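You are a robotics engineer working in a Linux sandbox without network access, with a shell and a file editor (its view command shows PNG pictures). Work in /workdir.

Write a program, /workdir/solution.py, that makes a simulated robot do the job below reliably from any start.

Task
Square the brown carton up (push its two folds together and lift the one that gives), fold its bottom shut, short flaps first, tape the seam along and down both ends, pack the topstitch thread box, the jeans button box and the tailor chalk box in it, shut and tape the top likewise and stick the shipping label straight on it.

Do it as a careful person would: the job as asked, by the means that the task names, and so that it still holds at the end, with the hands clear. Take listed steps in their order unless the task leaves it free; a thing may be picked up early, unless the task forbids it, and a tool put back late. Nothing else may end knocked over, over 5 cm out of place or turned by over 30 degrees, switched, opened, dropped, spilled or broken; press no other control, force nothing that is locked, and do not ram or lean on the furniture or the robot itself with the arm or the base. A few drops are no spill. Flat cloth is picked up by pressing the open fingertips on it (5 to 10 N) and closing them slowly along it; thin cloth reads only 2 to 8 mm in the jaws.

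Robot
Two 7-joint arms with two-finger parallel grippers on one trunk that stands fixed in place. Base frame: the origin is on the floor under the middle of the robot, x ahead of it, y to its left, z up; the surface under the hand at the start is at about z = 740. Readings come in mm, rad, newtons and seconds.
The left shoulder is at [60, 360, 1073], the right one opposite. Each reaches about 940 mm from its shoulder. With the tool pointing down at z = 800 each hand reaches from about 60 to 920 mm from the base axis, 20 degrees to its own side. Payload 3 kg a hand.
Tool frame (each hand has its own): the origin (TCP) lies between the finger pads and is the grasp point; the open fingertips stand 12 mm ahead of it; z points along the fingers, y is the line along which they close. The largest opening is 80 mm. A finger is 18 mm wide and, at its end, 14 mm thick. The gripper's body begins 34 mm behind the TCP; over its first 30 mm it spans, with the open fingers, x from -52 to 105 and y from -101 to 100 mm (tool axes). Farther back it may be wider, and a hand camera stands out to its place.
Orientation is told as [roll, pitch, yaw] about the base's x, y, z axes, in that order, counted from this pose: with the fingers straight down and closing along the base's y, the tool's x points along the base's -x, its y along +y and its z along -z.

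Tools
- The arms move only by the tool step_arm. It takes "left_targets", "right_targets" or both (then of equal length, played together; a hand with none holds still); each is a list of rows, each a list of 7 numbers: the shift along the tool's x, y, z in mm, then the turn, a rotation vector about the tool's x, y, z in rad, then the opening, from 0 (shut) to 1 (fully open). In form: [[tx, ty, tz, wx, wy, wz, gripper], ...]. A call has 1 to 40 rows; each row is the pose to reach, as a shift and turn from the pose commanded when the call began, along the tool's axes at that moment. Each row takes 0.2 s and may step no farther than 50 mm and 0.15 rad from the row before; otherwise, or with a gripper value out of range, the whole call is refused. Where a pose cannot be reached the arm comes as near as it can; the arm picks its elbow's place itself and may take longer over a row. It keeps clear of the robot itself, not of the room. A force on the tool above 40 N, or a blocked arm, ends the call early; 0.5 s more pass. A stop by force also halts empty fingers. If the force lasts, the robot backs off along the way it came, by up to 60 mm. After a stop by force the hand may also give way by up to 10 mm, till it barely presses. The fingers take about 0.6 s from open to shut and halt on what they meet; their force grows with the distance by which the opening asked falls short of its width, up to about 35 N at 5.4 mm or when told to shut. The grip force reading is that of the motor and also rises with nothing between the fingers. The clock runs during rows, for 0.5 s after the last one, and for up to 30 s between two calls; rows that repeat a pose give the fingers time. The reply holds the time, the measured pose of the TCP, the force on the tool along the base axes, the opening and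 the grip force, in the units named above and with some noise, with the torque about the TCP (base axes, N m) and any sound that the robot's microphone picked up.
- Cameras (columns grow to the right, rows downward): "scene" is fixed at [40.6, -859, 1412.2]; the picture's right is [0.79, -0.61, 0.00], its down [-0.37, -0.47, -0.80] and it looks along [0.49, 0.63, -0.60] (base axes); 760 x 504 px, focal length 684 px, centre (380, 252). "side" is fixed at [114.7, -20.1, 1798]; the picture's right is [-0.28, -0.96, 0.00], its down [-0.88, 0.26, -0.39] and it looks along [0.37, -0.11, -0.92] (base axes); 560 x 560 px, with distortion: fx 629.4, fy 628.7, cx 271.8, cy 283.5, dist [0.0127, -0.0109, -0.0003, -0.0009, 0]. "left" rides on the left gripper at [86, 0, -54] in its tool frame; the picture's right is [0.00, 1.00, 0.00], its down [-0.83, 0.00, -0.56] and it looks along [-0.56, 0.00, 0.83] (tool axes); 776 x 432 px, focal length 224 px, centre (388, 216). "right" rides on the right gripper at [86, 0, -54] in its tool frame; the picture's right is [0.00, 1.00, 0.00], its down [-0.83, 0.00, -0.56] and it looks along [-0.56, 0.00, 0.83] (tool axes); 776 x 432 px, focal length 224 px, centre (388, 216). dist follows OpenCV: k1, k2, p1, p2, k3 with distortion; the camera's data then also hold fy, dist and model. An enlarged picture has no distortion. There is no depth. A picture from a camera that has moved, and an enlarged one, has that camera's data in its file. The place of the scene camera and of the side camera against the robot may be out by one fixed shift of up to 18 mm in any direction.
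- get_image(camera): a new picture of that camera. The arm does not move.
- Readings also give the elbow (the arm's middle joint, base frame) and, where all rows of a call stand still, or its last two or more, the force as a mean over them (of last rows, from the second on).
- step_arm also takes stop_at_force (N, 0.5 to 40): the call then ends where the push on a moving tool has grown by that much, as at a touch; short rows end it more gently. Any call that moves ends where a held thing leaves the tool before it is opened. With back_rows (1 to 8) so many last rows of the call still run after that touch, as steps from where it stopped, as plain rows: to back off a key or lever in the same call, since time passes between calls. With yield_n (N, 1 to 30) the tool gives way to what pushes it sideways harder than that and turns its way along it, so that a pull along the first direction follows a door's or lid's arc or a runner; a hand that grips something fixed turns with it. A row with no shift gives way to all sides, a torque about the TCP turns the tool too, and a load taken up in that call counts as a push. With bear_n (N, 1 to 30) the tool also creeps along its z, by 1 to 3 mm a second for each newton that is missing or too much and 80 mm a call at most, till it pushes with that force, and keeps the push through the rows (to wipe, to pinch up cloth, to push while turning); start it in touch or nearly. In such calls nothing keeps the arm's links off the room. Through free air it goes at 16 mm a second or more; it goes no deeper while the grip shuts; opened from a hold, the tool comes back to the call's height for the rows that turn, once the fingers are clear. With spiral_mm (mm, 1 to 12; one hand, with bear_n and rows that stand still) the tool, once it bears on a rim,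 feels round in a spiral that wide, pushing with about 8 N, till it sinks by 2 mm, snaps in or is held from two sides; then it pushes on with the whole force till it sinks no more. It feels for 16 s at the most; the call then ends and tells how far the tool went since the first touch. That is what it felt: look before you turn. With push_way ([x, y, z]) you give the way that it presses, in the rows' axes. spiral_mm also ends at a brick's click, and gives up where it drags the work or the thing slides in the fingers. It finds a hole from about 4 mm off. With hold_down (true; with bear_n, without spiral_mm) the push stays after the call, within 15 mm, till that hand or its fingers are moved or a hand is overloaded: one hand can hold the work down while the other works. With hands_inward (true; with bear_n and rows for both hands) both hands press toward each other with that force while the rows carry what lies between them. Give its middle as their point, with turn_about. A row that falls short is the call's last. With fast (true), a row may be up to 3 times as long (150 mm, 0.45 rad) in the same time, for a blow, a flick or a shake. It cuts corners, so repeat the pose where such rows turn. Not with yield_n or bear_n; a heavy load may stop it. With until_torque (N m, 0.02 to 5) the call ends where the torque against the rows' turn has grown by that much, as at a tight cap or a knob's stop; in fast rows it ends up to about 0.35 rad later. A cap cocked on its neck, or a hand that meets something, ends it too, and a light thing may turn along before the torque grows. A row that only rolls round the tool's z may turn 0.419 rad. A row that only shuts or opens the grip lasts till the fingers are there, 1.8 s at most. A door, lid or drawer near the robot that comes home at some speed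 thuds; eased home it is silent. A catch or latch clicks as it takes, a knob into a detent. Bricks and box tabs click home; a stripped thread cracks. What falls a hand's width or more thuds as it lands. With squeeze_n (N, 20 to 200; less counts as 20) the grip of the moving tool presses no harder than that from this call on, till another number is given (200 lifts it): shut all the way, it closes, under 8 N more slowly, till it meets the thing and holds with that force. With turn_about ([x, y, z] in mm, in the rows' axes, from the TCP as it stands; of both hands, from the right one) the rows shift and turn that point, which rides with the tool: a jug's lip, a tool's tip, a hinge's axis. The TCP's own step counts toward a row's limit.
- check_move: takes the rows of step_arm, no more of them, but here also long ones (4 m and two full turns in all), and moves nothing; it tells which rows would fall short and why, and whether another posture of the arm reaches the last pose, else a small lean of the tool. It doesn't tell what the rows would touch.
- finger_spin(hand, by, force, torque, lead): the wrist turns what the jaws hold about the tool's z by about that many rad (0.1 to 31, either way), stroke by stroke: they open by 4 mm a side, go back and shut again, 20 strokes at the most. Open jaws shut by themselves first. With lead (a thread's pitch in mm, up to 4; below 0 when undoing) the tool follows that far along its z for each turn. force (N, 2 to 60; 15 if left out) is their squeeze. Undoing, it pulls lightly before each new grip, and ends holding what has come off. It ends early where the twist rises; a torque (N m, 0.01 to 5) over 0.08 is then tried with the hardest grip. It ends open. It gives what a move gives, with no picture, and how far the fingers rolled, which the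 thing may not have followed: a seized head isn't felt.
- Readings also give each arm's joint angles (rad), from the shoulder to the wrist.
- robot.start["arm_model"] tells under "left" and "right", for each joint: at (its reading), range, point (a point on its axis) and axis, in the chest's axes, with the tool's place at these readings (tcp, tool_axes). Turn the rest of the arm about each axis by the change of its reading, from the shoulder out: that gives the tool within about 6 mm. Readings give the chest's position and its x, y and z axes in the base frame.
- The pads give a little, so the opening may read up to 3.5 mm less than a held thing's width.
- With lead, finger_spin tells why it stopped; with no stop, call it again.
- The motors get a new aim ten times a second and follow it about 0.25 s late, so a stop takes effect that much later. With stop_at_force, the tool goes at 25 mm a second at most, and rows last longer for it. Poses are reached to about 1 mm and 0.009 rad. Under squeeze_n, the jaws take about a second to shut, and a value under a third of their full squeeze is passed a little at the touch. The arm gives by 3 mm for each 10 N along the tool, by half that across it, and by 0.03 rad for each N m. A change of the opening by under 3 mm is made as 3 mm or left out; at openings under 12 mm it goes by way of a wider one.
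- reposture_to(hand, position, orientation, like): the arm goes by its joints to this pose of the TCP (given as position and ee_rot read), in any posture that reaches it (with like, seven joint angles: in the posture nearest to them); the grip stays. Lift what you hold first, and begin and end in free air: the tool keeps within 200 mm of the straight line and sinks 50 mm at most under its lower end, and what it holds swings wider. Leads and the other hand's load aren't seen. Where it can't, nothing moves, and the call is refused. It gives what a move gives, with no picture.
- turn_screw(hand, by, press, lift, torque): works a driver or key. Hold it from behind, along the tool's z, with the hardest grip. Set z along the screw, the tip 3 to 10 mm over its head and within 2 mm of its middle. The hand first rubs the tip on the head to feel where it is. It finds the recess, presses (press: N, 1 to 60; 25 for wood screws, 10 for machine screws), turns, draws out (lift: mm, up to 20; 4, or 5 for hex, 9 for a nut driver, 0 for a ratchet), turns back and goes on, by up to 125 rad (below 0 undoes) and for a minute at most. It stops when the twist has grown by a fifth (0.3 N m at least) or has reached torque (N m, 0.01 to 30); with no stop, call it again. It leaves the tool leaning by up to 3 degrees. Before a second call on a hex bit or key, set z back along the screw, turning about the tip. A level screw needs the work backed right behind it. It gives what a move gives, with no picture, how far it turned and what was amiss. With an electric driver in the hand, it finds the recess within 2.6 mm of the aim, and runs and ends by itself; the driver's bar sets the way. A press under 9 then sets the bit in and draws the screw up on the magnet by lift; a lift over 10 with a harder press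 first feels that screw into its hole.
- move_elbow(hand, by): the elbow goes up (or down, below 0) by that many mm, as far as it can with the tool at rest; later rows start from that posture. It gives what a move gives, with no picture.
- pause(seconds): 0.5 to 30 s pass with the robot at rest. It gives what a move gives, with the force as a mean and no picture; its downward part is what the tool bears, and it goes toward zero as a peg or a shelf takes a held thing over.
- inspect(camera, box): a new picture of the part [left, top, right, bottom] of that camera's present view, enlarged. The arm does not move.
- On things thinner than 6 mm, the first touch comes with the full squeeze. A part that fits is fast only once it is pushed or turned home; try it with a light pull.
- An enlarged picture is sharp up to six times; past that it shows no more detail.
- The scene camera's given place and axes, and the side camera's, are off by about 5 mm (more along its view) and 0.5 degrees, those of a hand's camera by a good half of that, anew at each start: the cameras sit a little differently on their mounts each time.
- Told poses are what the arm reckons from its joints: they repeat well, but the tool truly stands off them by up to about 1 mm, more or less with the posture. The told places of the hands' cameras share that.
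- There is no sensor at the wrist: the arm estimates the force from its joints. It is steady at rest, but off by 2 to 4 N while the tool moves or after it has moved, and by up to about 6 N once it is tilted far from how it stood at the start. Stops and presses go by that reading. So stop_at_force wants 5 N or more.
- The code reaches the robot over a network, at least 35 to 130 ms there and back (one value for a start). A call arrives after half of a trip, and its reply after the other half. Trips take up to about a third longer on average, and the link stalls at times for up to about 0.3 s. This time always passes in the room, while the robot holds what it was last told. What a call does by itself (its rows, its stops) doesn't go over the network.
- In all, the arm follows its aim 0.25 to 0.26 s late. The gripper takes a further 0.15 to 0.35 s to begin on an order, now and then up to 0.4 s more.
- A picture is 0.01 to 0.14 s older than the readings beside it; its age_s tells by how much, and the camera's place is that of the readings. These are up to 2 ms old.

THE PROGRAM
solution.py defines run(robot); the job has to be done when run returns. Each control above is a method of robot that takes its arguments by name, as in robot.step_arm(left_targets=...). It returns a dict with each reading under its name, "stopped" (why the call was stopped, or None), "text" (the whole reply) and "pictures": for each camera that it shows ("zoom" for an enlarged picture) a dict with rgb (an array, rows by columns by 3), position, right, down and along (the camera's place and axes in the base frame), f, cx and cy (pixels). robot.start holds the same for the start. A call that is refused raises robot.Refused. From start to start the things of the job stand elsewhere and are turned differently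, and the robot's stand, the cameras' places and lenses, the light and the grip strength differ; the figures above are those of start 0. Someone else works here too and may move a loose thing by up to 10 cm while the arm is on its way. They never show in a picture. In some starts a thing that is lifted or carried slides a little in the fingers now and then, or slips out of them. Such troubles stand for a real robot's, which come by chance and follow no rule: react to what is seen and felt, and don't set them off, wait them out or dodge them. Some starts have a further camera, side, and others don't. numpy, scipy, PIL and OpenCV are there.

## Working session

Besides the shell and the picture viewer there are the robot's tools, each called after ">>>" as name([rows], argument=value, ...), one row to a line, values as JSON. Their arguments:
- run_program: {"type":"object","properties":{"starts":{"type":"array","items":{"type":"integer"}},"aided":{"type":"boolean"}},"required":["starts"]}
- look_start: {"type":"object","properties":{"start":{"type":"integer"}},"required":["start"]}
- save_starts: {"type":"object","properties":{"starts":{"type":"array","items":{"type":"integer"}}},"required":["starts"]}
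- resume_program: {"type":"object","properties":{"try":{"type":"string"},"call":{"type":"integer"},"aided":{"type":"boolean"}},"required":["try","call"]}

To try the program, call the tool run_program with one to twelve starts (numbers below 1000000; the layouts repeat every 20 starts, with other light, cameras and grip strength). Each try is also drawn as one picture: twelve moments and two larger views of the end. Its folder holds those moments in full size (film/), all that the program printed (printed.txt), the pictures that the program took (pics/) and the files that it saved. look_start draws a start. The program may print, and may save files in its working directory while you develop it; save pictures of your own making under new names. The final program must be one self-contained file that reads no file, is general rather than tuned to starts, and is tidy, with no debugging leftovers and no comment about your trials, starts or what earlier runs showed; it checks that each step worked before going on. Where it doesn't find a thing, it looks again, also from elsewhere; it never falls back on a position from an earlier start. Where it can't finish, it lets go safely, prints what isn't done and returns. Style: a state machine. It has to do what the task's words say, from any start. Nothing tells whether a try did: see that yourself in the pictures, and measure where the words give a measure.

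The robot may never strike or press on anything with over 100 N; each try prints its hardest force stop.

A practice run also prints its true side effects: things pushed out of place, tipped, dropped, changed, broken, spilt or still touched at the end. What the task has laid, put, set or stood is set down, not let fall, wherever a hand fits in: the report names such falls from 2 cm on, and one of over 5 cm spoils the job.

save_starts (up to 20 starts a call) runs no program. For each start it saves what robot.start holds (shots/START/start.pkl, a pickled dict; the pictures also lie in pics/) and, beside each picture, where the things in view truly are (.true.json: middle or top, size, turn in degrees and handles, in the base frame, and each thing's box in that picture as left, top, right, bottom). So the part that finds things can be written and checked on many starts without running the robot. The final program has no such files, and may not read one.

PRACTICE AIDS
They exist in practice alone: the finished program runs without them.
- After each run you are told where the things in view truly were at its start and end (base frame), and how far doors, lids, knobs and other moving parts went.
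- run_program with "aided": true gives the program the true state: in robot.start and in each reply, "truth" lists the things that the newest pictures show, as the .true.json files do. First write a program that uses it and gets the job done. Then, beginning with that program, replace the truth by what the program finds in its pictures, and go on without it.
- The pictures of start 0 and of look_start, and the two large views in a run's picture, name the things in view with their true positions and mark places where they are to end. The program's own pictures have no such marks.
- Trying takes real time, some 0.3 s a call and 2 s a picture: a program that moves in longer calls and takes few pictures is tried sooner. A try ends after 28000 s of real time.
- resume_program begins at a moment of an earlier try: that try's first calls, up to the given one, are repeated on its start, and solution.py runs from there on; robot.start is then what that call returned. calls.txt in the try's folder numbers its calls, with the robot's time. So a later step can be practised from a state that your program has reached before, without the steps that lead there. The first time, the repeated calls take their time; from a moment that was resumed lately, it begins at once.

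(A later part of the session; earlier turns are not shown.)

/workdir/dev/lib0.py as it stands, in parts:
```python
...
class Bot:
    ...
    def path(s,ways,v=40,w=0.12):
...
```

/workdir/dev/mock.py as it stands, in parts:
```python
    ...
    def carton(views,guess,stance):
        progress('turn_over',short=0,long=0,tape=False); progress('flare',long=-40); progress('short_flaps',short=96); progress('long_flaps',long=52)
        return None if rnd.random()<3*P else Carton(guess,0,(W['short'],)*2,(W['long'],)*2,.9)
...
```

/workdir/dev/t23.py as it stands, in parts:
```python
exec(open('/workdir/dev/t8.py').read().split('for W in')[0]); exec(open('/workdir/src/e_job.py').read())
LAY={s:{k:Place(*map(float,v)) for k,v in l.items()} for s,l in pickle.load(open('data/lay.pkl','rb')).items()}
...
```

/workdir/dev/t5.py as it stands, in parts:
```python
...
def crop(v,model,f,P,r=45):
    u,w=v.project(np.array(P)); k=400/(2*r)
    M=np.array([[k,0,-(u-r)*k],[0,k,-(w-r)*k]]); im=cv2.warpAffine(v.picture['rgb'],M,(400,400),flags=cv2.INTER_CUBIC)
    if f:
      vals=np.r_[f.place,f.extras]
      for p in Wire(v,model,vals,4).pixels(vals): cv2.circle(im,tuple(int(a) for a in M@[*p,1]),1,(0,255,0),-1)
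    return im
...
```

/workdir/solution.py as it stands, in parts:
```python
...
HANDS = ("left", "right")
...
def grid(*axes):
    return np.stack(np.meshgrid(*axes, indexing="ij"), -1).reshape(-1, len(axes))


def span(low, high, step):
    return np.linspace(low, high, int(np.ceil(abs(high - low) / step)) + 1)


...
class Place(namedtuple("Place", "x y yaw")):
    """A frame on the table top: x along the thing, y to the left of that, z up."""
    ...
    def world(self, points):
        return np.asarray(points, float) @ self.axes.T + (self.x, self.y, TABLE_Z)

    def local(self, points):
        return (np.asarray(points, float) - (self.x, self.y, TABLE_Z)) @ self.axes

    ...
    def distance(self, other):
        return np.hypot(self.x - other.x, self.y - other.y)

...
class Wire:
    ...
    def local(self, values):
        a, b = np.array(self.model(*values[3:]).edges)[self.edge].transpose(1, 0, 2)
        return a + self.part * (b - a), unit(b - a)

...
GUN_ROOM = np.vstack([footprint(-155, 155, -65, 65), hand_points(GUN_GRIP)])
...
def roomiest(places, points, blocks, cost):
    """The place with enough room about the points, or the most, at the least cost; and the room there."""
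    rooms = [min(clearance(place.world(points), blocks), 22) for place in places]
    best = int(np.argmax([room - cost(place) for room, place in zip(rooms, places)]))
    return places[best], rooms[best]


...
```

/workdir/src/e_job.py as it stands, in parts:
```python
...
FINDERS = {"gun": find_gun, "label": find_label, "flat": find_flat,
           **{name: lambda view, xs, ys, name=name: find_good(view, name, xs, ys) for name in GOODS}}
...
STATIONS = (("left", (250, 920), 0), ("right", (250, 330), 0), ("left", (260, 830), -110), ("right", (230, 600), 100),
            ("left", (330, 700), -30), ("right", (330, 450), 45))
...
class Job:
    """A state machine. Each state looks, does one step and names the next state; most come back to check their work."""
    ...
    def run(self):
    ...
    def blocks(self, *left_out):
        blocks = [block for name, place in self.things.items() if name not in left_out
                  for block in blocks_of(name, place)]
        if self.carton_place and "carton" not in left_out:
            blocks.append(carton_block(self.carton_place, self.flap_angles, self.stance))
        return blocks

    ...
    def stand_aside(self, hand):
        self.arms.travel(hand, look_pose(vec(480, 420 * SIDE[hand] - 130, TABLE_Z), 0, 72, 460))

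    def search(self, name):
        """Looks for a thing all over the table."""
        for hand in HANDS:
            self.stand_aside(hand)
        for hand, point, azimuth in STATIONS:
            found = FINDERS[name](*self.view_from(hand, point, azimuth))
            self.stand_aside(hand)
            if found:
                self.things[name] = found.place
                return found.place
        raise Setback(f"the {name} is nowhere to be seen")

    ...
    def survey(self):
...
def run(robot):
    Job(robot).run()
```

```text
truly, at the end (base frame, mm): brown carton middle [507.0, -364.0, 792.0], turned -161.0 degrees; topstitch thread box middle [480.0, -292.0, 760.0], turned -71.0 degrees; brown carton inside top [483.0, -292.0, 748.0], turned -161.0 degrees; jeans button box middle [482.0, -291.0, 792.0], turned 109.0 degrees; tailor chalk box middle [480.0, -291.0, 819.0], turned 110.0 degrees; shipping label middle [502.0, -247.0, 845.0], turned -72.0 degrees; red tape gun middle [573.0, -548.0, 769.0], turned 17.0 degrees; brown carton front top flap middle [495.0, -328.0, 843.0], turned to 90.4 degrees (shut 90.0, open 0.0); brown carton right top flap middle [409.0, -315.0, 834.0], turned to 97.5 degrees (shut 90.0, open 0.0); brown carton left top flap middle [550.0, -270.0, 836.0], turned to 95.0 degrees (shut 90.0, open 0.0); brown carton back top flap middle [464.0, -257.0, 843.0], turned to 90.5 degrees (shut 90.0, open 0.0); brown carton right wall middle [374.0, -329.0, 792.0], turned to 87.5 degrees (shut 90.0, open 0.0); brown carton front bottom flap middle [495.0, -328.0, 742.0], turned to 90.0 degrees (shut 90.0, open 0.0); brown carton left wall middle [585.0, -257.0, 792.0], turned to 87.5 degrees (shut 90.0, open 0.0); brown carton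 left bottom flap middle [550.0, -270.0, 746.0], turned to 91.1 degrees (shut 90.0, open 0.0)
truly, parts that move: brown carton back top flap turns from 90 (shut) to 0 (open) degrees: 0 at the start, -73.8 to 90.5 on the way, 90.5 at the end; brown carton right top flap turns from 90 (shut) to 0 (open) degrees: -0 at the start, -0.2 to 165.7 on the way, 97.5 at the end; brown carton back wall turns from 90 (shut) to 0 (open) degrees: 178 at the start, 45.1 to 178 on the way, 92.5 at the end; brown carton right wall turns from 90 (shut) to 0 (open) degrees: 2 at the start, 2 to 134.9 on the way, 87.5 at the end; brown carton front top flap turns from 90 (shut) to 0 (open) degrees: 0 at the start, -72.9 to 90.5 on the way, 90.4 at the end; brown carton left top flap turns from 90 (shut) to 0 (open) degrees: 0 at the start, 0 to 162 on the way, 95 at the end; brown carton back bottom flap turns from 90 (shut) to 0 (open) degrees: 0 at the start, -2.1 to 90.5 on the way, 90 at the end; brown carton left wall turns from 90 (shut) to 0 (open) degrees: 2 at the start, 2 to 134.9 on the way, 87.5 at the end
The job is done.

start 155: the program ran to its end; ended at 1241 s after 570 calls; force stops 1, the hardest at 40 N; side effects: none; picture: runs/103_start155/film.png
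truly, at the start (base frame, mm): topstitch thread box middle [429.0, 66.0, 757.0], turned -109.0 degrees; brown carton inside top [356.0, -151.0, 818.0], turned -80.0 degrees; jeans button box middle [625.0, 155.0, 755.0], turned 99.0 degrees; tailor chalk box middle [430.0, 233.0, 752.0], turned -172.0 degrees; shipping label middle [633.0, 4.0, 815.0], turned -61.0 degrees; brown carton right top flap middle [516.0, -310.0, 744.0], turned to -0.0 degrees (shut 90.0, open 0.0); brown carton back top flap middle [514.0, -275.0, 751.0], turned to 0.0 degrees (shut 90.0, open 0.0); label feeder middle [656.0, 16.0, 777.0], turned -61.0 degrees; brown carton right wall middle [432.0, -326.0, 744.0], turned to 2.0 degrees (shut 90.0, open 0.0); brown carton back wall middle [426.0, -291.0, 751.0], turned to 178.0 degrees (shut 90.0, open 0.0); brown carton right bottom flap middle [349.0, -340.0, 744.0], turned to -0.0 degrees (shut 90.0, open 0.0); brown carton back bottom flap middle [339.0, -306.0, 751.0], turned to 0.0 degrees (shut 90.0, open 0.0); brown carton front top flap middle [487.0, -128.0, 742.0], turned to 0.0 degrees (shut 90.0, open 0.0); red tape gun middle [609.0, -601.0, 769.0], turned 13.0 degrees; brown carton left top flap middle [477.0, -94.0, 748.0], turned to 0.0 degrees (shut 90.0, open 0.0); carton leaflet middle [871.0, -205.0, 873.0], turned -90.0 degrees
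truly, at the end (base frame, mm): brown carton middle [514.0, -360.0, 792.0], turned -158.0 degrees; topstitch thread box middle [479.0, -289.0, 760.0], turned 112.0 degrees; brown carton inside top [486.0, -288.0, 748.0], turned -158.0 degrees; jeans button box middle [481.0, -290.0, 792.0], turned -69.0 degrees; tailor chalk box middle [479.0, -287.0, 819.0], turned 111.0 degrees; shipping label middle [500.0, -246.0, 845.0], turned -70.0 degrees; red tape gun middle [608.0, -600.0, 769.0], turned 13.0 degrees; brown carton front top flap middle [500.0, -324.0, 843.0], turned to 90.4 degrees (shut 90.0, open 0.0); brown carton right top flap middle [414.0, -315.0, 834.0], turned to 97.0 degrees (shut 90.0, open 0.0); brown carton left top flap middle [552.0, -264.0, 836.0], turned to 95.2 degrees (shut 90.0, open 0.0); brown carton back top flap middle [466.0, -255.0, 843.0], turned to 90.5 degrees (shut 90.0, open 0.0); brown carton right wall middle [379.0, -330.0, 792.0], turned to 87.5 degrees (shut 90.0, open 0.0); brown carton front bottom flap middle [500.0, -324.0, 742.0], turned to 90.0 degrees (shut 90.0, open 0.0)
truly, parts that move: brown carton right top flap turns from 90 (shut) to 0 (open) degrees: -0 at the start, -0.3 to 164.6 on the way, 97 at the end; brown carton back top flap turns from 90 (shut) to 0 (open) degrees: 0 at the start, -74.1 to 90.5 on the way, 90.5 at the end; brown carton right wall turns from 90 (shut) to 0 (open) degrees: 2 at the start, 2 to 135 on the way, 87.5 at the end; brown carton back wall turns from 90 (shut) to 0 (open) degrees: 178 at the start, 45 to 178 on the way, 92.5 at the end; brown carton right bottom flap turns from 90 (shut) to 0 (open) degrees: -0 at the start, -0 to 162.1 on the way, 92.2 at the end; brown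 carton back bottom flap turns from 90 (shut) to 0 (open) degrees: 0 at the start, -2.1 to 90.5 on the way, 90 at the end; brown carton front top flap turns from 90 (shut) to 0 (open) degrees: 0 at the start, -73.2 to 90.5 on the way, 90.4 at the end; brown carton left top flap turns from 90 (shut) to 0 (open) degrees: 0 at the start, 0 to 162.3 on the way, 95.2 at the end
tape: what the hand held slipped out
tape: the arm was stopped
pack: what the hand held slipped out
The job is done.

start 157: the program ran to its end; ended at 976 s after 459 calls; force stops 0; side effects: none; picture: runs/103_start157/film.png
truly, at the start (base frame, mm): brown carton middle [506.0, -97.0, 742.0], turned -102.0 degrees; topstitch thread box middle [537.0, 105.0, 757.0], turned 3.0 degrees; brown carton inside top [463.0, -88.0, 818.0], turned -102.0 degrees; jeans button box middle [409.0, 221.0, 755.0], turned -33.0 degrees; tailor chalk box middle [349.0, 30.0, 752.0], turned -172.0 degrees; shipping label middle [662.0, 95.0, 815.0], turned -109.0 degrees; brown carton back top flap middle [561.0, -263.0, 751.0], turned to 0.0 degrees (shut 90.0, open 0.0); brown carton back wall middle [474.0, -244.0, 751.0], turned to 178.0 degrees (shut 90.0, open 0.0); brown carton right top flap middle [549.0, -296.0, 744.0], turned to -0.0 degrees (shut 90.0, open 0.0); brown carton right wall middle [466.0, -278.0, 744.0], turned to 2.0 degrees (shut 90.0, open 0.0); brown carton front top flap middle [593.0, -117.0, 742.0], turned to 0.0 degrees (shut 90.0, open 0.0); brown carton left top flap middle [597.0, -81.0, 748.0], turned to 0.0 degrees (shut 90.0, open 0.0); brown carton back bottom flap middle [387.0, -225.0, 751.0], turned to 0.0 degrees (shut 90.0, open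 0.0); brown carton left wall middle [514.0, -63.0, 748.0], turned to 2.0 degrees (shut 90.0, open 0.0); brown carton right bottom flap middle [383.0, -260.0, 744.0], turned to -0.0 degrees (shut 90.0, open 0.0); brown carton front bottom flap middle [420.0, -78.0, 742.0], turned to 0.0 degrees (shut 90.0, open 0.0)
truly, at the end (base frame, mm): brown carton middle [516.0, -357.0, 792.0], turned -158.0 degrees; topstitch thread box middle [487.0, -299.0, 760.0], turned -67.0 degrees; brown carton inside top [487.0, -286.0, 748.0], turned -158.0 degrees; jeans button box middle [482.0, -286.0, 792.0], turned 112.0 degrees; tailor chalk box middle [482.0, -287.0, 819.0], turned 112.0 degrees; shipping label middle [495.0, -243.0, 845.0], turned -68.0 degrees; red tape gun middle [565.0, -578.0, 769.0], turned 33.0 degrees; brown carton front top flap middle [501.0, -322.0, 843.0], turned to 90.4 degrees (shut 90.0, open 0.0); brown carton right top flap middle [415.0, -314.0, 835.0], turned to 96.8 degrees (shut 90.0, open 0.0); brown carton left top flap middle [553.0, -261.0, 835.0], turned to 95.9 degrees (shut 90.0, open 0.0); brown carton right wall middle [380.0, -330.0, 792.0], turned to 87.5 degrees (shut 90.0, open 0.0); brown carton back top flap middle [466.0, -253.0, 843.0], turned to 90.5 degrees (shut 90.0, open 0.0); brown carton front bottom flap middle [501.0, -322.0, 742.0], turned to 90.0 degrees (shut 90.0, open 0.0)
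truly, parts that move: brown carton back top flap turns from 90 (shut) to 0 (open) degrees: 0 at the start, -73.9 to 90.5 on the way, 90.5 at the end; brown carton back wall turns from 90 (shut) to 0 (open) degrees: 178 at the start, 45.1 to 178 on the way, 92.5 at the end; brown carton right top flap turns from 90 (shut) to 0 (open) degrees: -0 at the start, -0.1 to 164.6 on the way, 96.8 at the end; brown carton right wall turns from 90 (shut) to 0 (open) degrees: 2 at the start, 2 to 134.9 on the way, 87.5 at the end; brown carton front top flap turns from 90 (shut) to 0 (open) degrees: 0 at the start, -73.4 to 90.5 on the way, 90.4 at the end; brown carton left top flap turns from 90 (shut) to 0 (open) degrees: 0 at the start, 0 to 163.4 on the way, 95.9 at the end; brown carton back bottom flap turns from 90 (shut) to 0 (open) degrees: 0 at the start, -2.1 to 90.5 on the way, 90 at the end; brown carton left wall turns from 90 (shut) to 0 (open) degrees: 2 at the start, 2 to 134.9 on the way, 87.5 at the end
pack: the fingers came down on something
The job is done.

start 158: the program ran to its end; ended at 2520 s after 1172 calls; force stops 0; side effects: none; picture: runs/103_start158/film.png
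truly, at the start (base frame, mm): brown carton middle [346.0, -50.0, 742.0], turned -87.0 degrees; topstitch thread box middle [487.0, 326.0, 757.0], turned 90.0 degrees; brown carton inside top [301.0, -53.0, 818.0], turned -87.0 degrees; jeans button box middle [377.0, 271.0, 755.0], turned -122.0 degrees; tailor chalk box middle [394.0, 134.0, 752.0], turned 82.0 degrees; shipping label middle [596.0, 195.0, 815.0], turned -79.0 degrees; label feeder middle [621.0, 200.0, 777.0], turned -79.0 degrees; carton leaflet middle [733.0, -147.0, 873.0], turned -94.0 degrees; brown carton back top flap middle [442.0, -196.0, 751.0], turned to 0.0 degrees (shut 90.0, open 0.0); brown carton front top flap middle [435.0, -46.0, 742.0], turned to 0.0 degrees (shut 90.0, open 0.0); brown carton left top flap middle [429.0, -11.0, 748.0], turned to 0.0 degrees (shut 90.0, open 0.0); brown carton back wall middle [353.0, -200.0, 751.0], turned to 178.0 degrees (shut 90.0, open 0.0); brown carton left wall middle [344.0, -15.0, 748.0], turned to 2.0 degrees (shut 90.0, open 0.0); brown carton back bottom flap middle [265.0, -205.0, 751.0], turned to 0.0 degrees (shut 90.0, open 0.0); brown carton front bottom flap middle [257.0, -55.0, 742.0], turned to 0.0 degrees (shut 90.0, open 0.0); brown carton left bottom flap middle [259.0, -20.0, 748.0], turned to 0.0 degrees (shut 90.0, open 0.0)
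truly, at the end (base frame, mm): brown carton middle [453.0, -213.0, 866.0], turned -158.0 degrees; topstitch thread box middle [487.0, 326.0, 757.0], turned 90.0 degrees; jeans button box middle [377.0, 271.0, 755.0], turned -122.0 degrees; tailor chalk box middle [394.0, 134.0, 752.0], turned 82.0 degrees; shipping label middle [596.0, 195.0, 815.0], turned -79.0 degrees; brown carton back bottom flap middle [494.0, -330.0, 941.0], turned to 51.7 degrees (shut 90.0, open 0.0); brown carton right bottom flap middle [411.0, -315.0, 908.0], turned to 97.5 degrees (shut 90.0, open 0.0); brown carton back wall middle [505.0, -358.0, 866.0], turned to 92.6 degrees (shut 90.0, open 0.0); brown carton right wall middle [375.0, -328.0, 866.0], turned to 87.4 degrees (shut 90.0, open 0.0); brown carton front bottom flap middle [464.0, -241.0, 941.0], turned to 50.9 degrees (shut 90.0, open 0.0); brown carton left bottom flap middle [547.0, -256.0, 910.0], turned to 95.3 degrees (shut 90.0, open 0.0); brown carton back top flap middle [505.0, -358.0, 778.0], turned to 0.5 degrees (shut 90.0, open 0.0); brown carton right top flap middle [375.0, -328.0, 782.0], turned to -0.0 degrees (shut 90.0, open 0.0); label feeder middle [621.0, 200.0, 777.0], turned -79.0 degrees; brown carton left wall middle [583.0, -244.0, 866.0], turned to 87.4 degrees (shut 90.0, open 0.0); red tape gun middle [634.0, -357.0, 767.0], turned -65.0 degrees
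truly, parts that move: brown carton back top flap turns from 90 (shut) to 0 (open) degrees: 0 at the start, -0.2 to 1.2 on the way, 0.5 at the end; brown carton front top flap turns from 90 (shut) to 0 (open) degrees: 0 at the start, 0 to 2 on the way, 1.5 at the end; brown carton left top flap turns from 90 (shut) to 0 (open) degrees: 0 at the start, 0 to 1.5 on the way, 1.5 at the end; brown carton back wall turns from 90 (shut) to 0 (open) degrees: 178 at the start, 45 to 178 on the way, 92.6 at the end; brown carton left wall turns from 90 (shut) to 0 (open) degrees: 2 at the start, 2 to 135 on the way, 87.4 at the end; brown carton back bottom flap turns from 90 (shut) to 0 (open) degrees: 0 at the start, -2 to 90.5 on the way, 51.7 at the end; brown carton front bottom flap turns from 90 (shut) to 0 (open) degrees: 0 at the start, 0 to 89.5 on the way, 50.9 at the end; brown carton left bottom flap turns from 90 (shut) to 0 (open) degrees: 0 at the start, 0 to 161.6 on the way, 95.3 at the end
tape: what the hand held slipped out
letting go: what the hand held slipped out
tape: what the hand held slipped out
tape: the gun is nowhere to be seen
tape: the gun is nowhere to be seen
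tape: the gun is nowhere to be seen
tape: the gun is nowhere to be seen
tape: the gun is nowhere to be seen
tape: the gun is nowhere to be seen
tape: the gun is nowhere to be seen
tape: the gun is nowhere to be seen
tape: the gun is nowhere to be seen
tape: the gun is nowhere to be seen
tape: the gun is nowhere to be seen
tape: the gun is nowhere to be seen
tape: the gun is nowhere to be seen
tape: the gun is nowhere to be seen
tape: the gun is nowhere to be seen
tape: the gun is nowhere to be seen
tape: the gun is nowhere to be seen
tape: given up
return_gun: the gun is nowhere to be seen
return_gun: the gun is nowhere to be seen
return_gun: the gun is nowhere to be seen
return_gun: the gun is nowhere to be seen
return_gun: the gun is nowhere to be seen
return_gun: the gun is nowhere to be seen
return_gun: the gun is nowhere to be seen
return_gun: the gun is nowhere to be seen
return_gun: the gun is nowhere to be seen
return_gun: the gun is nowhere to be seen
return_gun: the gun is nowhere to be seen
return_gun: the gun is nowhere to be seen
return_gun: the gun is nowhere to be seen
return_gun: the gun is nowhere to be seen
return_gun: the gun is nowhere to be seen
return_gun: the gun is nowhere to be seen
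return_gun: the gun is nowhere to be seen
return_gun: the gun is nowhere to be seen
return_gun: the gun is nowhere to be seen
return_gun: the gun is nowhere to be seen
return_gun: given up
Not done: shut and tape the bottom; pack the topstitch thread box; pack the jeans button box; pack the tailor chalk box; shut and tape the top; stick the label on straight; put the tape gun back.

start 159: the program ran to its end; ended at 986 s after 457 calls; force stops 0; side effects: none; picture: runs/103_start159/film.png
truly, at the start (base frame, mm): brown carton middle [434.0, -261.0, 742.0], turned -71.0 degrees; topstitch thread box middle [506.0, 96.0, 757.0], turned 133.0 degrees; brown carton inside top [392.0, -276.0, 818.0], turned -71.0 degrees; jeans button box middle [509.0, -16.0, 755.0], turned 13.0 degrees; tailor chalk box middle [380.0, 49.0, 752.0], turned 167.0 degrees; shipping label middle [620.0, 108.0, 815.0], turned -94.0 degrees; brown carton back wall middle [484.0, -403.0, 751.0], turned to 178.0 degrees (shut 90.0, open 0.0); brown carton back bottom flap middle [400.0, -432.0, 751.0], turned to 0.0 degrees (shut 90.0, open 0.0); brown carton back top flap middle [568.0, -373.0, 751.0], turned to 0.0 degrees (shut 90.0, open 0.0); brown carton left wall middle [422.0, -228.0, 748.0], turned to 2.0 degrees (shut 90.0, open 0.0); brown carton front bottom flap middle [350.0, -291.0, 742.0], turned to 0.0 degrees (shut 90.0, open 0.0); label feeder middle [646.0, 107.0, 777.0], turned -94.0 degrees; brown carton left bottom flap middle [342.0, -256.0, 748.0], turned to 0.0 degrees (shut 90.0, open 0.0); brown carton front top flap middle [518.0, -232.0, 742.0], turned to 0.0 degrees (shut 90.0, open 0.0); brown carton left top flap middle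 [502.0, -200.0, 748.0], turned to 0.0 degrees (shut 90.0, open 0.0); red tape gun middle [545.0, -649.0, 769.0], turned 26.0 degrees
truly, at the end (base frame, mm): brown carton middle [509.0, -364.0, 792.0], turned -161.0 degrees; brown carton inside top [484.0, -291.0, 748.0], turned -161.0 degrees; jeans button box middle [480.0, -293.0, 792.0], turned -70.0 degrees; tailor chalk box middle [480.0, -292.0, 819.0], turned 109.0 degrees; shipping label middle [500.0, -249.0, 845.0], turned -71.0 degrees; red tape gun middle [544.0, -648.0, 769.0], turned 27.0 degrees; brown carton front top flap middle [497.0, -328.0, 843.0], turned to 90.4 degrees (shut 90.0, open 0.0); brown carton right top flap middle [411.0, -315.0, 834.0], turned to 97.5 degrees (shut 90.0, open 0.0)
truly, parts that move: brown carton back wall turns from 90 (shut) to 0 (open) degrees: 178 at the start, 45 to 178 on the way, 92.5 at the end; brown carton back bottom flap turns from 90 (shut) to 0 (open) degrees: 0 at the start, -2 to 90.5 on the way, 90 at the end; brown carton back top flap turns from 90 (shut) to 0 (open) degrees: 0 at the start, -74.2 to 90.5 on the way, 90.5 at the end; brown carton left wall turns from 90 (shut) to 0 (open) degrees: 2 at the start, 2 to 135 on the way, 87.5 at the end; brown carton front bottom flap turns from 90 (shut) to 0 (open) degrees: 0 at the start, 0 to 90.4 on the way, 90 at the end; brown carton left bottom flap turns from 90 (shut) to 0 (open) degrees: 0 at the start, 0 to 161 on the way, 90.6 at the end; brown carton front top flap turns from 90 (shut) to 0 (open) degrees: 0 at the start, -73.7 to 90.5 on the way, 90.4 at the end; brown carton left top flap turns from 90 (shut) to 0 (open) degrees: 0 at the start, 0 to 161.9 on the way, 94.6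 at the end
The job is done.
```

```bash
cd /workdir; cmp solution.py final_103.py && echo same; python3 dev/proof.py 103 140,148,150,151,152,153,155,157,159
python3 - <<'E'
import glob,os,json,numpy as np
from PIL import Image,ImageDraw
D=[d for d in sorted(glob.glob('/workdir/runs/103_start*')) if d[-3:] in('150','159')]; W,H=220,160
im=Image.new('RGB',(W*4,H*len(D)))
for r,d in enumerate(D):
    F=[f for f in sorted(glob.glob(d+'/pics/*_left.png'))[1:] if json.load(open(f[:-3]+'json'))['position'][1]<-180]
    for c,f in enumerate(F[:4]):
        p=Image.open(f).convert('RGB').crop((250,60,526,260)); p.thumbnail((W,H)); im.paste(p,(c*W,r*H))
        ImageDraw.Draw(im).text((c*W+2,r*H+2),d[-3:]+' '+os.path.basename(f)[:3],fill=(0,255,0))
a=Image.open('/workdir/v/a.png'); o=Image.new('RGB',(a.width,a.height+im.height)); o.paste(a,(0,0)); o.paste(im,(0,a.height)); o.save('/workdir/v/a.png')
E
ls runs/103_start158/pics | grep -v json | head -60 | tr '\n' ' '; awk '{printf "%s:%s:%s ", $1, $2, substr($4,1,4)}' runs/103_start158/calls.txt | tr ' ' '\n' | sed -n 120,260p | tr '\n' ' '
```

```text
same
000_left.png 000_right.png 000_scene.png 000_side.png 006_right.png 008_zoom.png 011_zoom.png 012_right.png 016_zoom.png 020_zoom.png 023_zoom.png 042_zoom.png 043_zoom.png 057_zoom.png 059_zoom.png 085_zoom.png 086_zoom.png 1000_zoom.png 1003_zoom.png 1007_zoom.png 1011_zoom.png 1014_zoom.png 1017_zoom.png 1020_zoom.png 1023_zoom.png 1027_zoom.png 1031_zoom.png 1035_zoom.png 1038_zoom.png 103_zoom.png 1041_zoom.png 1044_zoom.png 1047_zoom.png 104_zoom.png 1050_zoom.png 1054_zoom.png 1058_zoom.png 1061_zoom.png 1064_zoom.png 1067_zoom.png 1070_zoom.png 1073_zoom.png 1077_zoom.png 1082_zoom.png 1085_zoom.png 1088_zoom.png 1091_zoom.png 1094_zoom.png 1097_zoom.png 1101_zoom.png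 1105_zoom.png 1108_zoom.png 1111_zoom.png 1114_zoom.png 1117_zoom.png 1120_zoom.png 1124_zoom.png 1128_zoom.png 1131_zoom.png 1135_zoom.png 120:285.0:insp 121:291.2:repo 122:291.3:insp 123:295.6:step 124:297.9:step 125:298.0:insp 126:300.3:step 127:302.9:step 128:304.7:step 129:305.9:paus 130:308.0:step 131:309.2:paus 132:310.8:step 133:312.9:step 134:313.8:step 135:316.8:repo 136:318.4:step 137:320.1:repo 138:320.2:insp 139:320.3:insp 140:327.1:repo 141:329.7:repo 142:329.8:insp 143:329.9:get_ 144:331.8:repo 145:331.9:insp 146:333.9:step 147:334.9:repo 148:335.0:insp 149:336.7:step 150:337.9:step 151:339.2:repo 152:350.7:step 153:352.2:step 154:353.4:paus 155:354.7:step 156:357.1:step 157:358.1:step 158:359.7:step 159:361.3:step 160:362.5:paus 161:364.9:step 162:366.1:step 163:367.7:repo 164:370.5:repo 165:370.6:insp 166:370.7:insp 167:376.8:repo 168:376.9:insp 169:381.8:step 170:384.0:step 171:384.1:insp 172:386.4:step 173:389.1:step 174:391.4:step 175:392.6:paus 176:394.6:step 177:400.2:step 178:401.4:paus 179:403.1:step 180:404.3:paus 181:406.1:step 182:407.4:step 183:408.2:step 184:411.1:repo 185:412.5:step 186:415.8:repo 187:415.9:insp 188:416.0:insp 189:422.3:repo 190:425.0:repo 191:425.1:insp 192:425.2:get_ 193:427.5:repo 194:427.7:insp 195:431.1:step 196:432.2:repo 197:433.6:repo 198:433.7:insp 199:437.7:repo 200:439.2:repo 201:439.3:insp 202:443.7:repo 203:446.7:repo 204:446.8:insp 205:452.6:repo 206:454.9:repo 207:455.0:insp 208:459.9:repo 209:462.6:repo 210:462.7:insp 211:468.3:repo 212:470.7:repo 213:470.9:insp 214:475.4:repo 215:476.6:paus 216:478.6:repo 217:481.4:repo 218:481.5:insp 219:481.7:insp 220:488.3:repo 221:491.6:repo 222:491.7:insp 223:491.8:get_ 224:493.4:repo 225:493.5:insp 226:496.9:step 227:498.0:repo 228:500.0:repo 229:500.1:insp 230:504.6:repo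 231:506.0:repo 232:506.1:insp 233:510.4:repo 234:513.6:repo 235:513.7:insp 236:519.5:repo 237:521.8:repo 238:521.8:insp 239:526.8:repo 240:529.5:repo 241:529.6:insp 242:535.2:repo 243:536.9:repo 244:537.0:insp 245:541.8:repo 246:543.0:paus 247:545.0:repo 248:547.8:repo 249:547.9:insp 250:548.0:insp 251:554.0:repo 252:556.5:repo 253:556.6:insp 254:556.8:get_ 255:558.3:repo 256:558.4:insp 257:561.9:step 258:563.1:repo 259:564.3:repo 260:564.4:insp 
```

View /workdir/v/a.png

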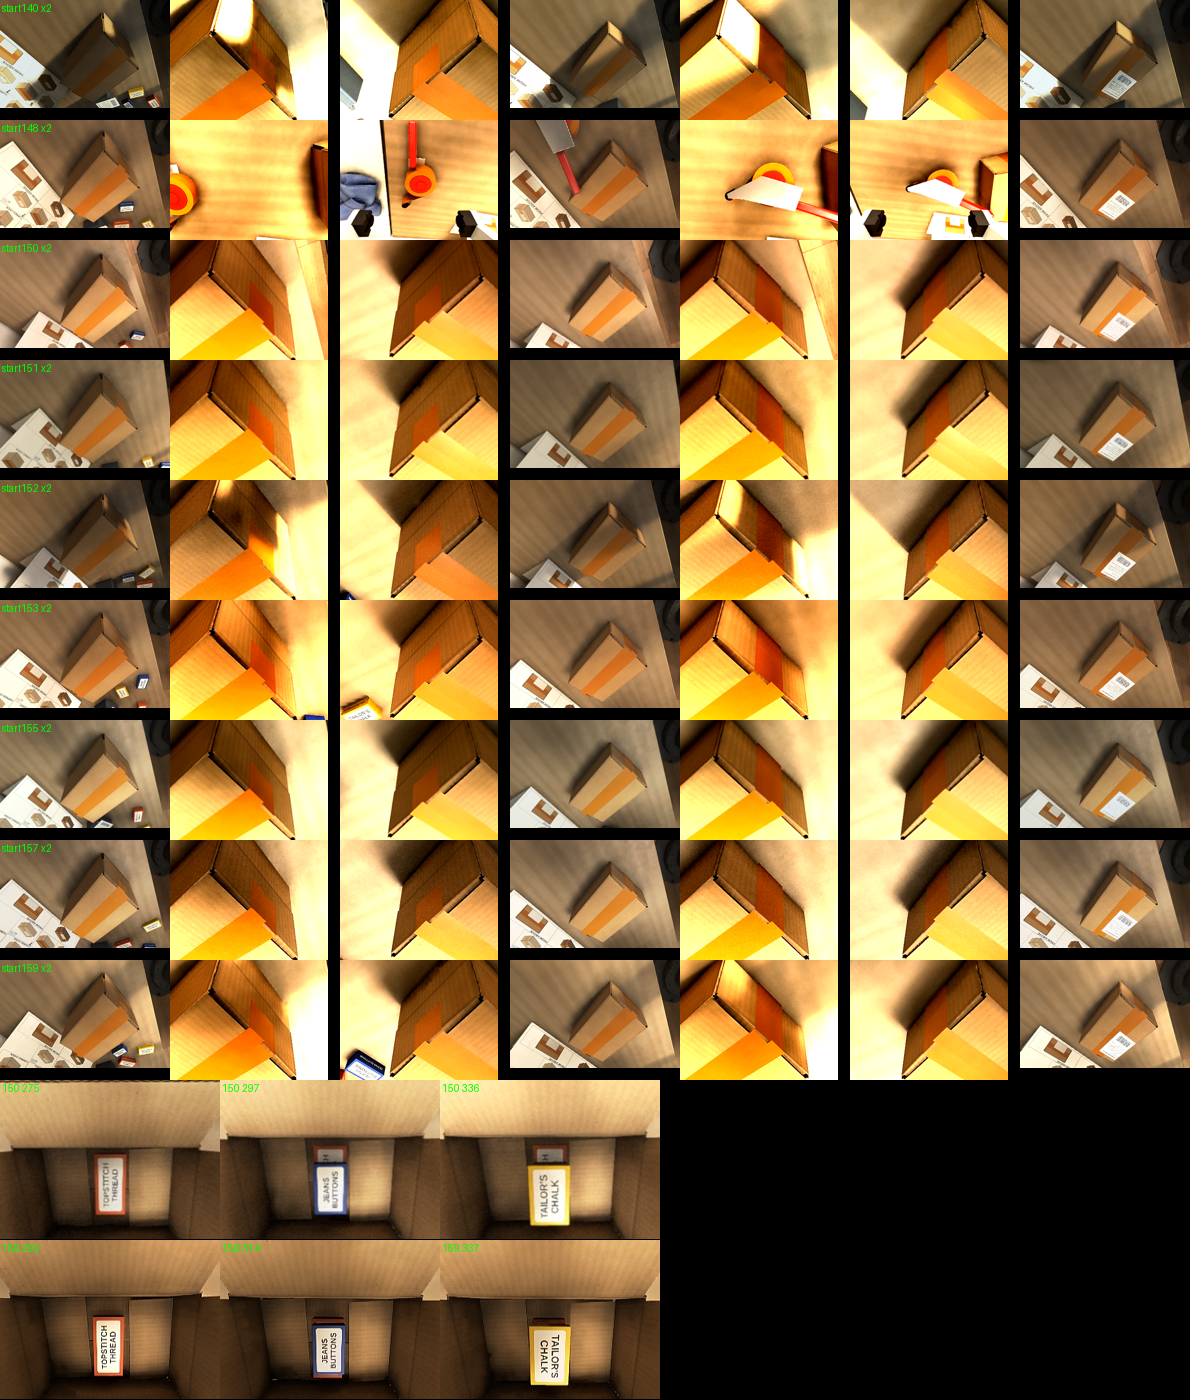

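View /workdir/runs/103_start158/film.png

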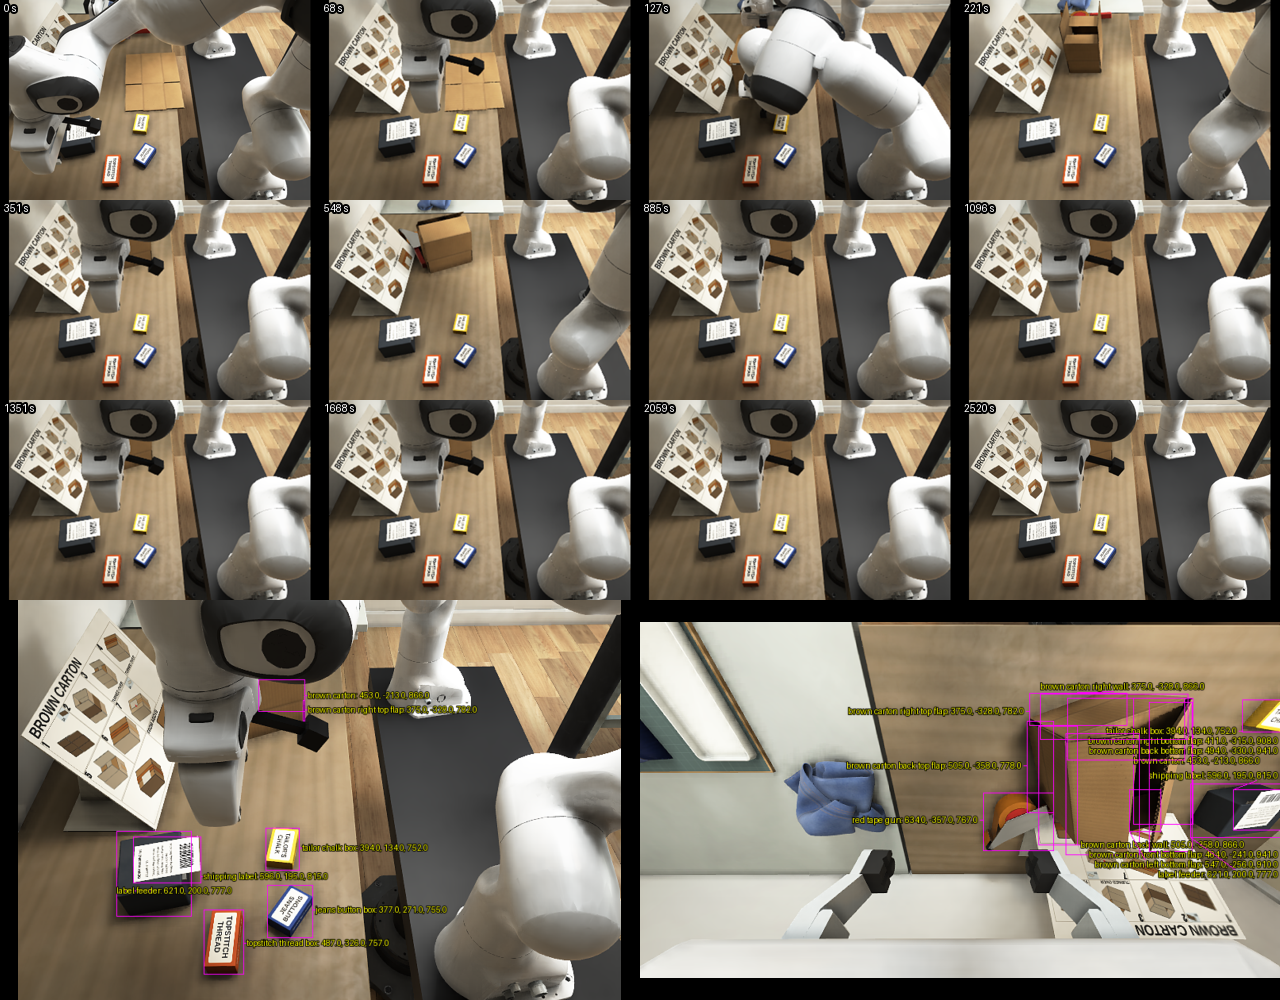

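```bash
cd /workdir; python3 - <<'E'
import glob,os,json,numpy as np
from PIL import Image,ImageDraw,ImageOps
def pics(d):
    out=[]
    for f in glob.glob(d+'/pics/*_zoom.json')+glob.glob(d+'/pics/*_right.json'):
        j=json.load(open(f)); out.append((int(os.path.basename(f).split('_')[0]),f[:-4]+'png',np.array(j['position']),np.array(j['along'])))
    return sorted(out,key=lambda t:t[0])
T=[t for t in pics('runs/103_start148') if abs(t[3][2]+0.82)<0.06 and t[2][2]<1135 and t[2][1]<-250]
print([t[0] for t in T])
P=[t for t in pics('runs/103_start158') if t[0]>=225][:12]
print([(t[0],np.rint(t[2]).tolist()) for t in P])
W,H=400,260
im=Image.new('RGB',(W*4,H*4))
for i,t in enumerate(T[:4]+[None]*(4-len(T[:4]))+P):
    if t is None: continue
    p=Image.open(t[1]).convert('RGB')
    if i<4: p=ImageOps.autocontrast(p,cutoff=(1,10),preserve_tone=True)
    p.thumbnail((W,H)); im.paste(p,(i%4*W,i//4*H)); ImageDraw.Draw(im).text((i%4*W+3,i//4*H+3),t[1].split('start')[1],fill=(0,255,0))
im.save('v/a.png')
E
grep -n -A75 "^def find_gun" src/b_vision.py
```

```text
[0, 23, 40, 44, 171, 174, 229, 232, 440, 443, 494, 505, 516, 519, 531, 549, 626, 641]
[(226, [346.0, -404.0, 1176.0]), (227, [346.0, -404.0, 1176.0]), (229, [403.0, -506.0, 1093.0]), (233, [343.0, 186.0, 1178.0]), (237, [344.0, -403.0, 1176.0]), (240, [545.0, 230.0, 1177.0]), (243, [492.0, -273.0, 1176.0]), (247, [443.0, 39.0, 1178.0]), (250, [465.0, -384.0, 1176.0]), (255, [353.0, -67.0, 1225.0]), (256, [353.0, -503.0, 1223.0]), (260, [344.0, -403.0, 1176.0])]
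503:def find_gun(view, xs, ys):
504-    """The tape gun. The fit's extras tell how it rests."""
505-    plan, red, orange = gun_colours(view, xs, ys, 50)
506-    roll, yaws = 0.6 * (1 - red) + 0.4 * orange, range(0, 360, 4)
507-    layers = [(red, circle(36, 9.5, 28)), (roll, circle(36, 9.5, 46)), (red, patch(-135, -35, -19, -12))]
508-    matches = [(*plan.match(layers, yaws), RIGHT_WAY_UP, gun_model, vec(36, 9.5))]
509-    if matches[0][0] < 0.6:
510-        layers = [(red, circle(35, -9, 28)[16:21]), (roll, circle(35, -9, 44)[15:22]), (red, patch(-135, -55, 14, 22)),
511-                  (1 - red - orange, patch(-25, 60, -15, 22))]
512-        matches.append((*plan.match(layers, yaws), OVERTURNED, overturned_gun_model, vec(35, -9)))
513-        (_, handle, _), (_, _, rim), (_, _, roller) = (gun_colours(view, xs, ys, h) for h in (25, 100, 146))
514-        layers = [(handle, patch(-135, -105, -8, 8)), (red, patch(-75, -45, -8, 8)),
515-                  (0.3 + 0.7 * rim, patch(15, 55, -10, 20)), (0.3 + 0.7 * roller, patch(106, 118, -15, 20))]
516-        matches.append((*plan.match(layers, yaws), STANDING, standing_gun_model, vec(-90, 0)))
517-    score, place, rest, model, pivot = max(matches, key=lambda match: match[0])
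518-    found = best_of(refine(view, model, score, place.moved(*pivot, turn).moved(*-pivot), 0.55)
519-                    for turn in span(-10, 10, 5))
520-    return found and found._replace(extras=rest)
521-
522-
523-def find_flat(view, xs, ys):
524-    """The flat carton, by its outline and the slots between its flaps. It may reach out of the range of y."""
525-    plan = Plan(view, xs, np.add(ys, (-250, 250)), 10, 3)
526-    edges = plan.sharp_edges()
527-    slots = np.vstack([patch(-36, -36, 56, 120), patch(-36, -36, -120, -56)])
528-    score, place = plan.match([(edges, outline(366, 251)), (edges, slots)], range(0, 360, 2))
529-    return refine(view, flat_model, score, place.moved(-75), 0.5)
530-
531-
532-def find_leaflet(view, xs, ys):
533-    """The middle of the foot of the instruction card that stands at the back of the table, or None."""
534-    plan = Plan(view, xs, ys, 5, 4)
535-    white = plan.white() * plan.above_surroundings(plan.log[..., 1], 40, 0.2)
536-    ends = np.vstack([patch(2, 8, -245, -225), patch(2, 8, 225, 245)])
537-    layers = [(white, patch(4, 9, -205, 205)), (1 - white, patch(-14, -6, -205, 205)), (1 - white, ends)]
538-    score, place = plan.match(layers, range(-24, 25, 2))
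539-    return place if score > 0.5 else None
540-
541-
542-def straight_edges(view, xs, ys, axis):
543-    """Steps along this axis, and how strong an edge runs right across a part of the table's plane at each."""
544-    plan = Plan(view, xs, ys, 0, 3)
545-    steps = plan.valid * norm(np.gradient(cv2.GaussianBlur(plan.log, (0, 0), 1), axis=axis))
546-    return (plan.xs, plan.ys)[axis], np.percentile(steps, 35, axis=1 - axis)
547-
548-
549-def find_table(view):
550-    """The near right corner of the table, or None. The near edge counts for less: the floor has lines of its own."""
551-    ys, side = straight_edges(view, (460, 660), (-1050, -560), 1)
552-    right = ys[side.argmax()] + 8.0
553-    strip = (right + 15, right + 250)
554-    xs, near = straight_edges(view, (180, 520), strip, 0)
555-    _, far = straight_edges(view, (180 + TABLE_DEPTH, 520 + TABLE_DEPTH), strip, 0)
556-    both = np.minimum(near, 0.1) + far
557-    return Place(float(xs[both.argmax()]), right, 0) if min(side.max(), both.max()) > 0.11 else None
```

View /workdir/v/a.png

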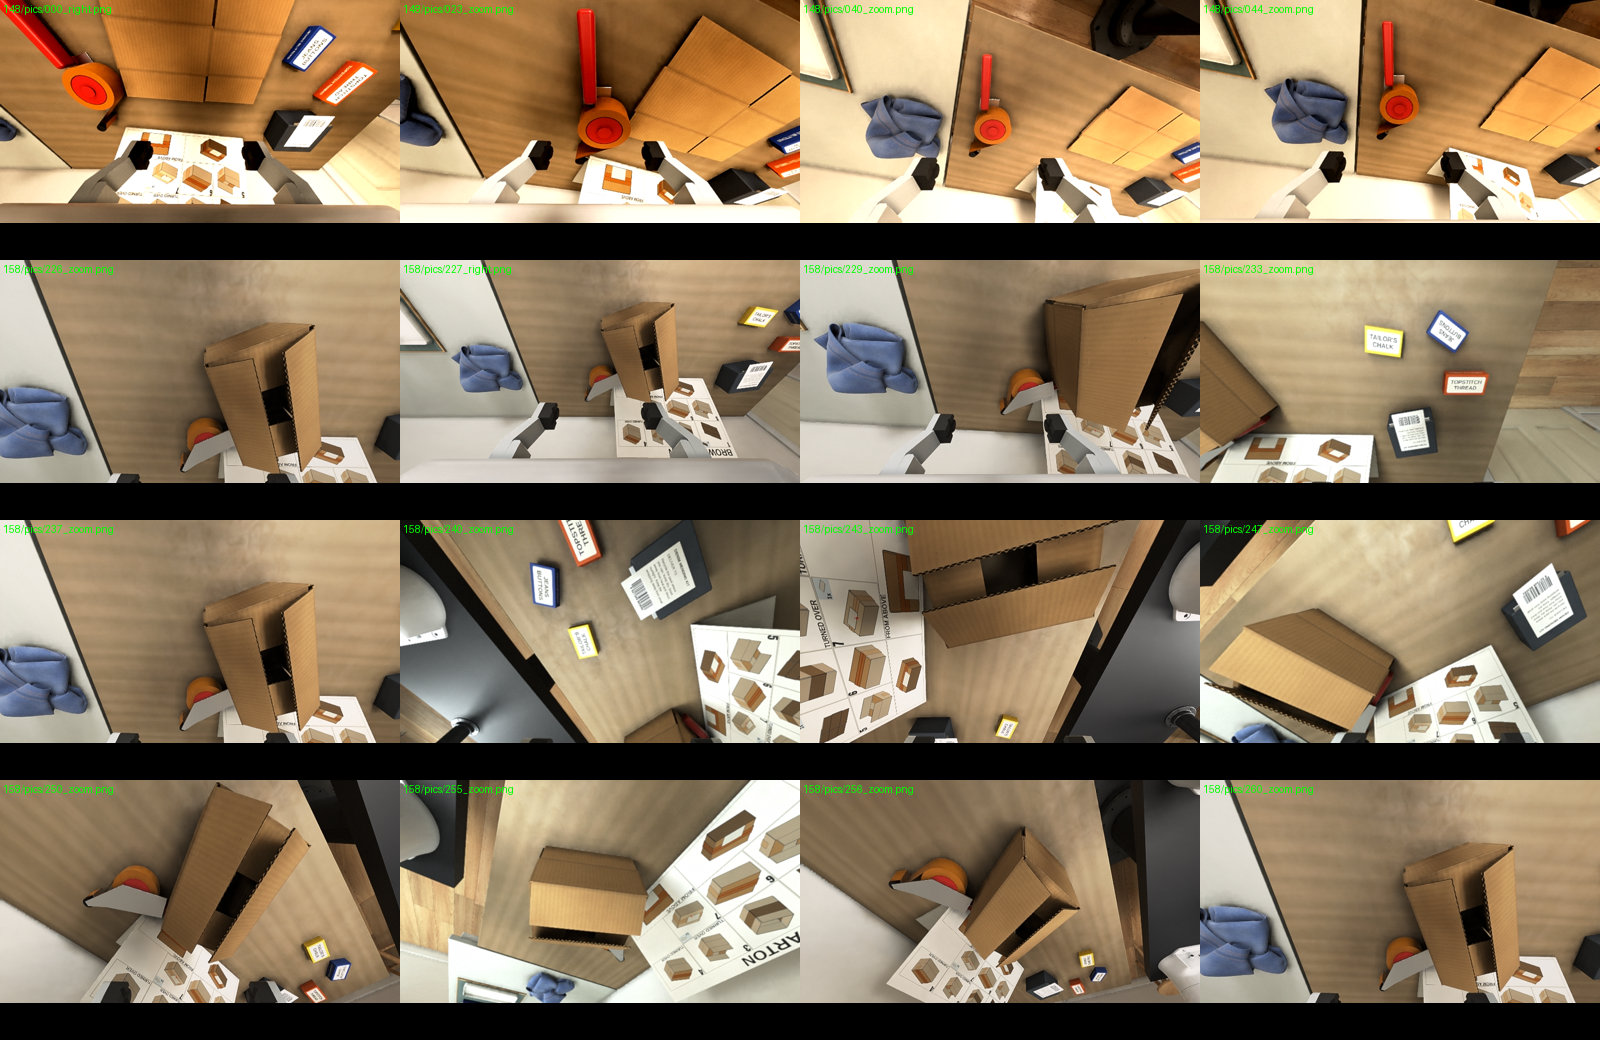

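```bash
cd /workdir; python3 - <<'E'
p='src/e_job.py'; s=open(p).read()
old='''        """Looks for a thing all over the table."""
        for hand in HANDS:
            self.stand_aside(hand)
        for hand, point, azimuth in STATIONS:
'''
new='''        """Looks for a thing all over the table, and from both sides behind the standing carton."""
        stations = list(STATIONS)
        if self.carton_place:
            x, y, _ = self.table.local(self.carton_place.world((0, 0, 0)))
            stations += [("right", (x + 175, y), 100), ("right", (x + 175, y - 60), 60), ("left", (x + 130, y), -80)]
        for hand in HANDS:
            self.stand_aside(hand)
        for hand, point, azimuth in stations:
'''
assert s.count(old)==1; open(p,'w').write(s.replace(old,new))
from PIL import Image,ImageDraw,ImageOps
d='/workdir/runs/103_start148/pics/'; N=[171,174,229,232,440,443,516,519]; W,H=340,195
im=Image.new('RGB',(W*4,H*2))
for i,n in enumerate(N):
    import glob
    p=ImageOps.autocontrast(Image.open(glob.glob(d+'%03d_*.png'%n)[0]).convert('RGB'),cutoff=(1,10),preserve_tone=True); p.thumbnail((W,H)); im.paste(p,(i%4*W,i//4*H))
    ImageDraw.Draw(im).text((i%4*W+3,i//4*H+3),str(n),fill=(0,255,0))
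im.save('/workdir/v/a.png')
E
cat > dev/x24.py <<'E'

def experiment(job):
    keep = {n: FINDERS.pop(n) for n in ("gun", "flat")}
    Job.survey(job); FINDERS.update(keep)
    job.things["gun"] = Place(560, -430, 0); job.astray.add("gun")
    job.gun_home = Place(480, -470, 0)
    places = [Place(job.table.x + x, max(job.table.y + y, -790), 5) for x, y in grid(span(180, 330, 15), (105, 125))]
    job.gun_park, _ = roomiest(places, GUN_ROOM, job.blocks("gun"), lambda place: 0.05 * place.distance(Place(500, -800, 0)))
    job.carton_place, job.work_place = Place(479, -286, 22), Place(480, -290, 18)
    job.done["square the carton up"] = True; job.done["put the tape gun back"] = False
    print("table", r1(job.table), {k: r1(v) for k, v in job.things.items()})
    job.survey = lambda: "tape"
    job.run()
E
dev/build maxfail=4 exp=x24
```

```text
(no output)
```

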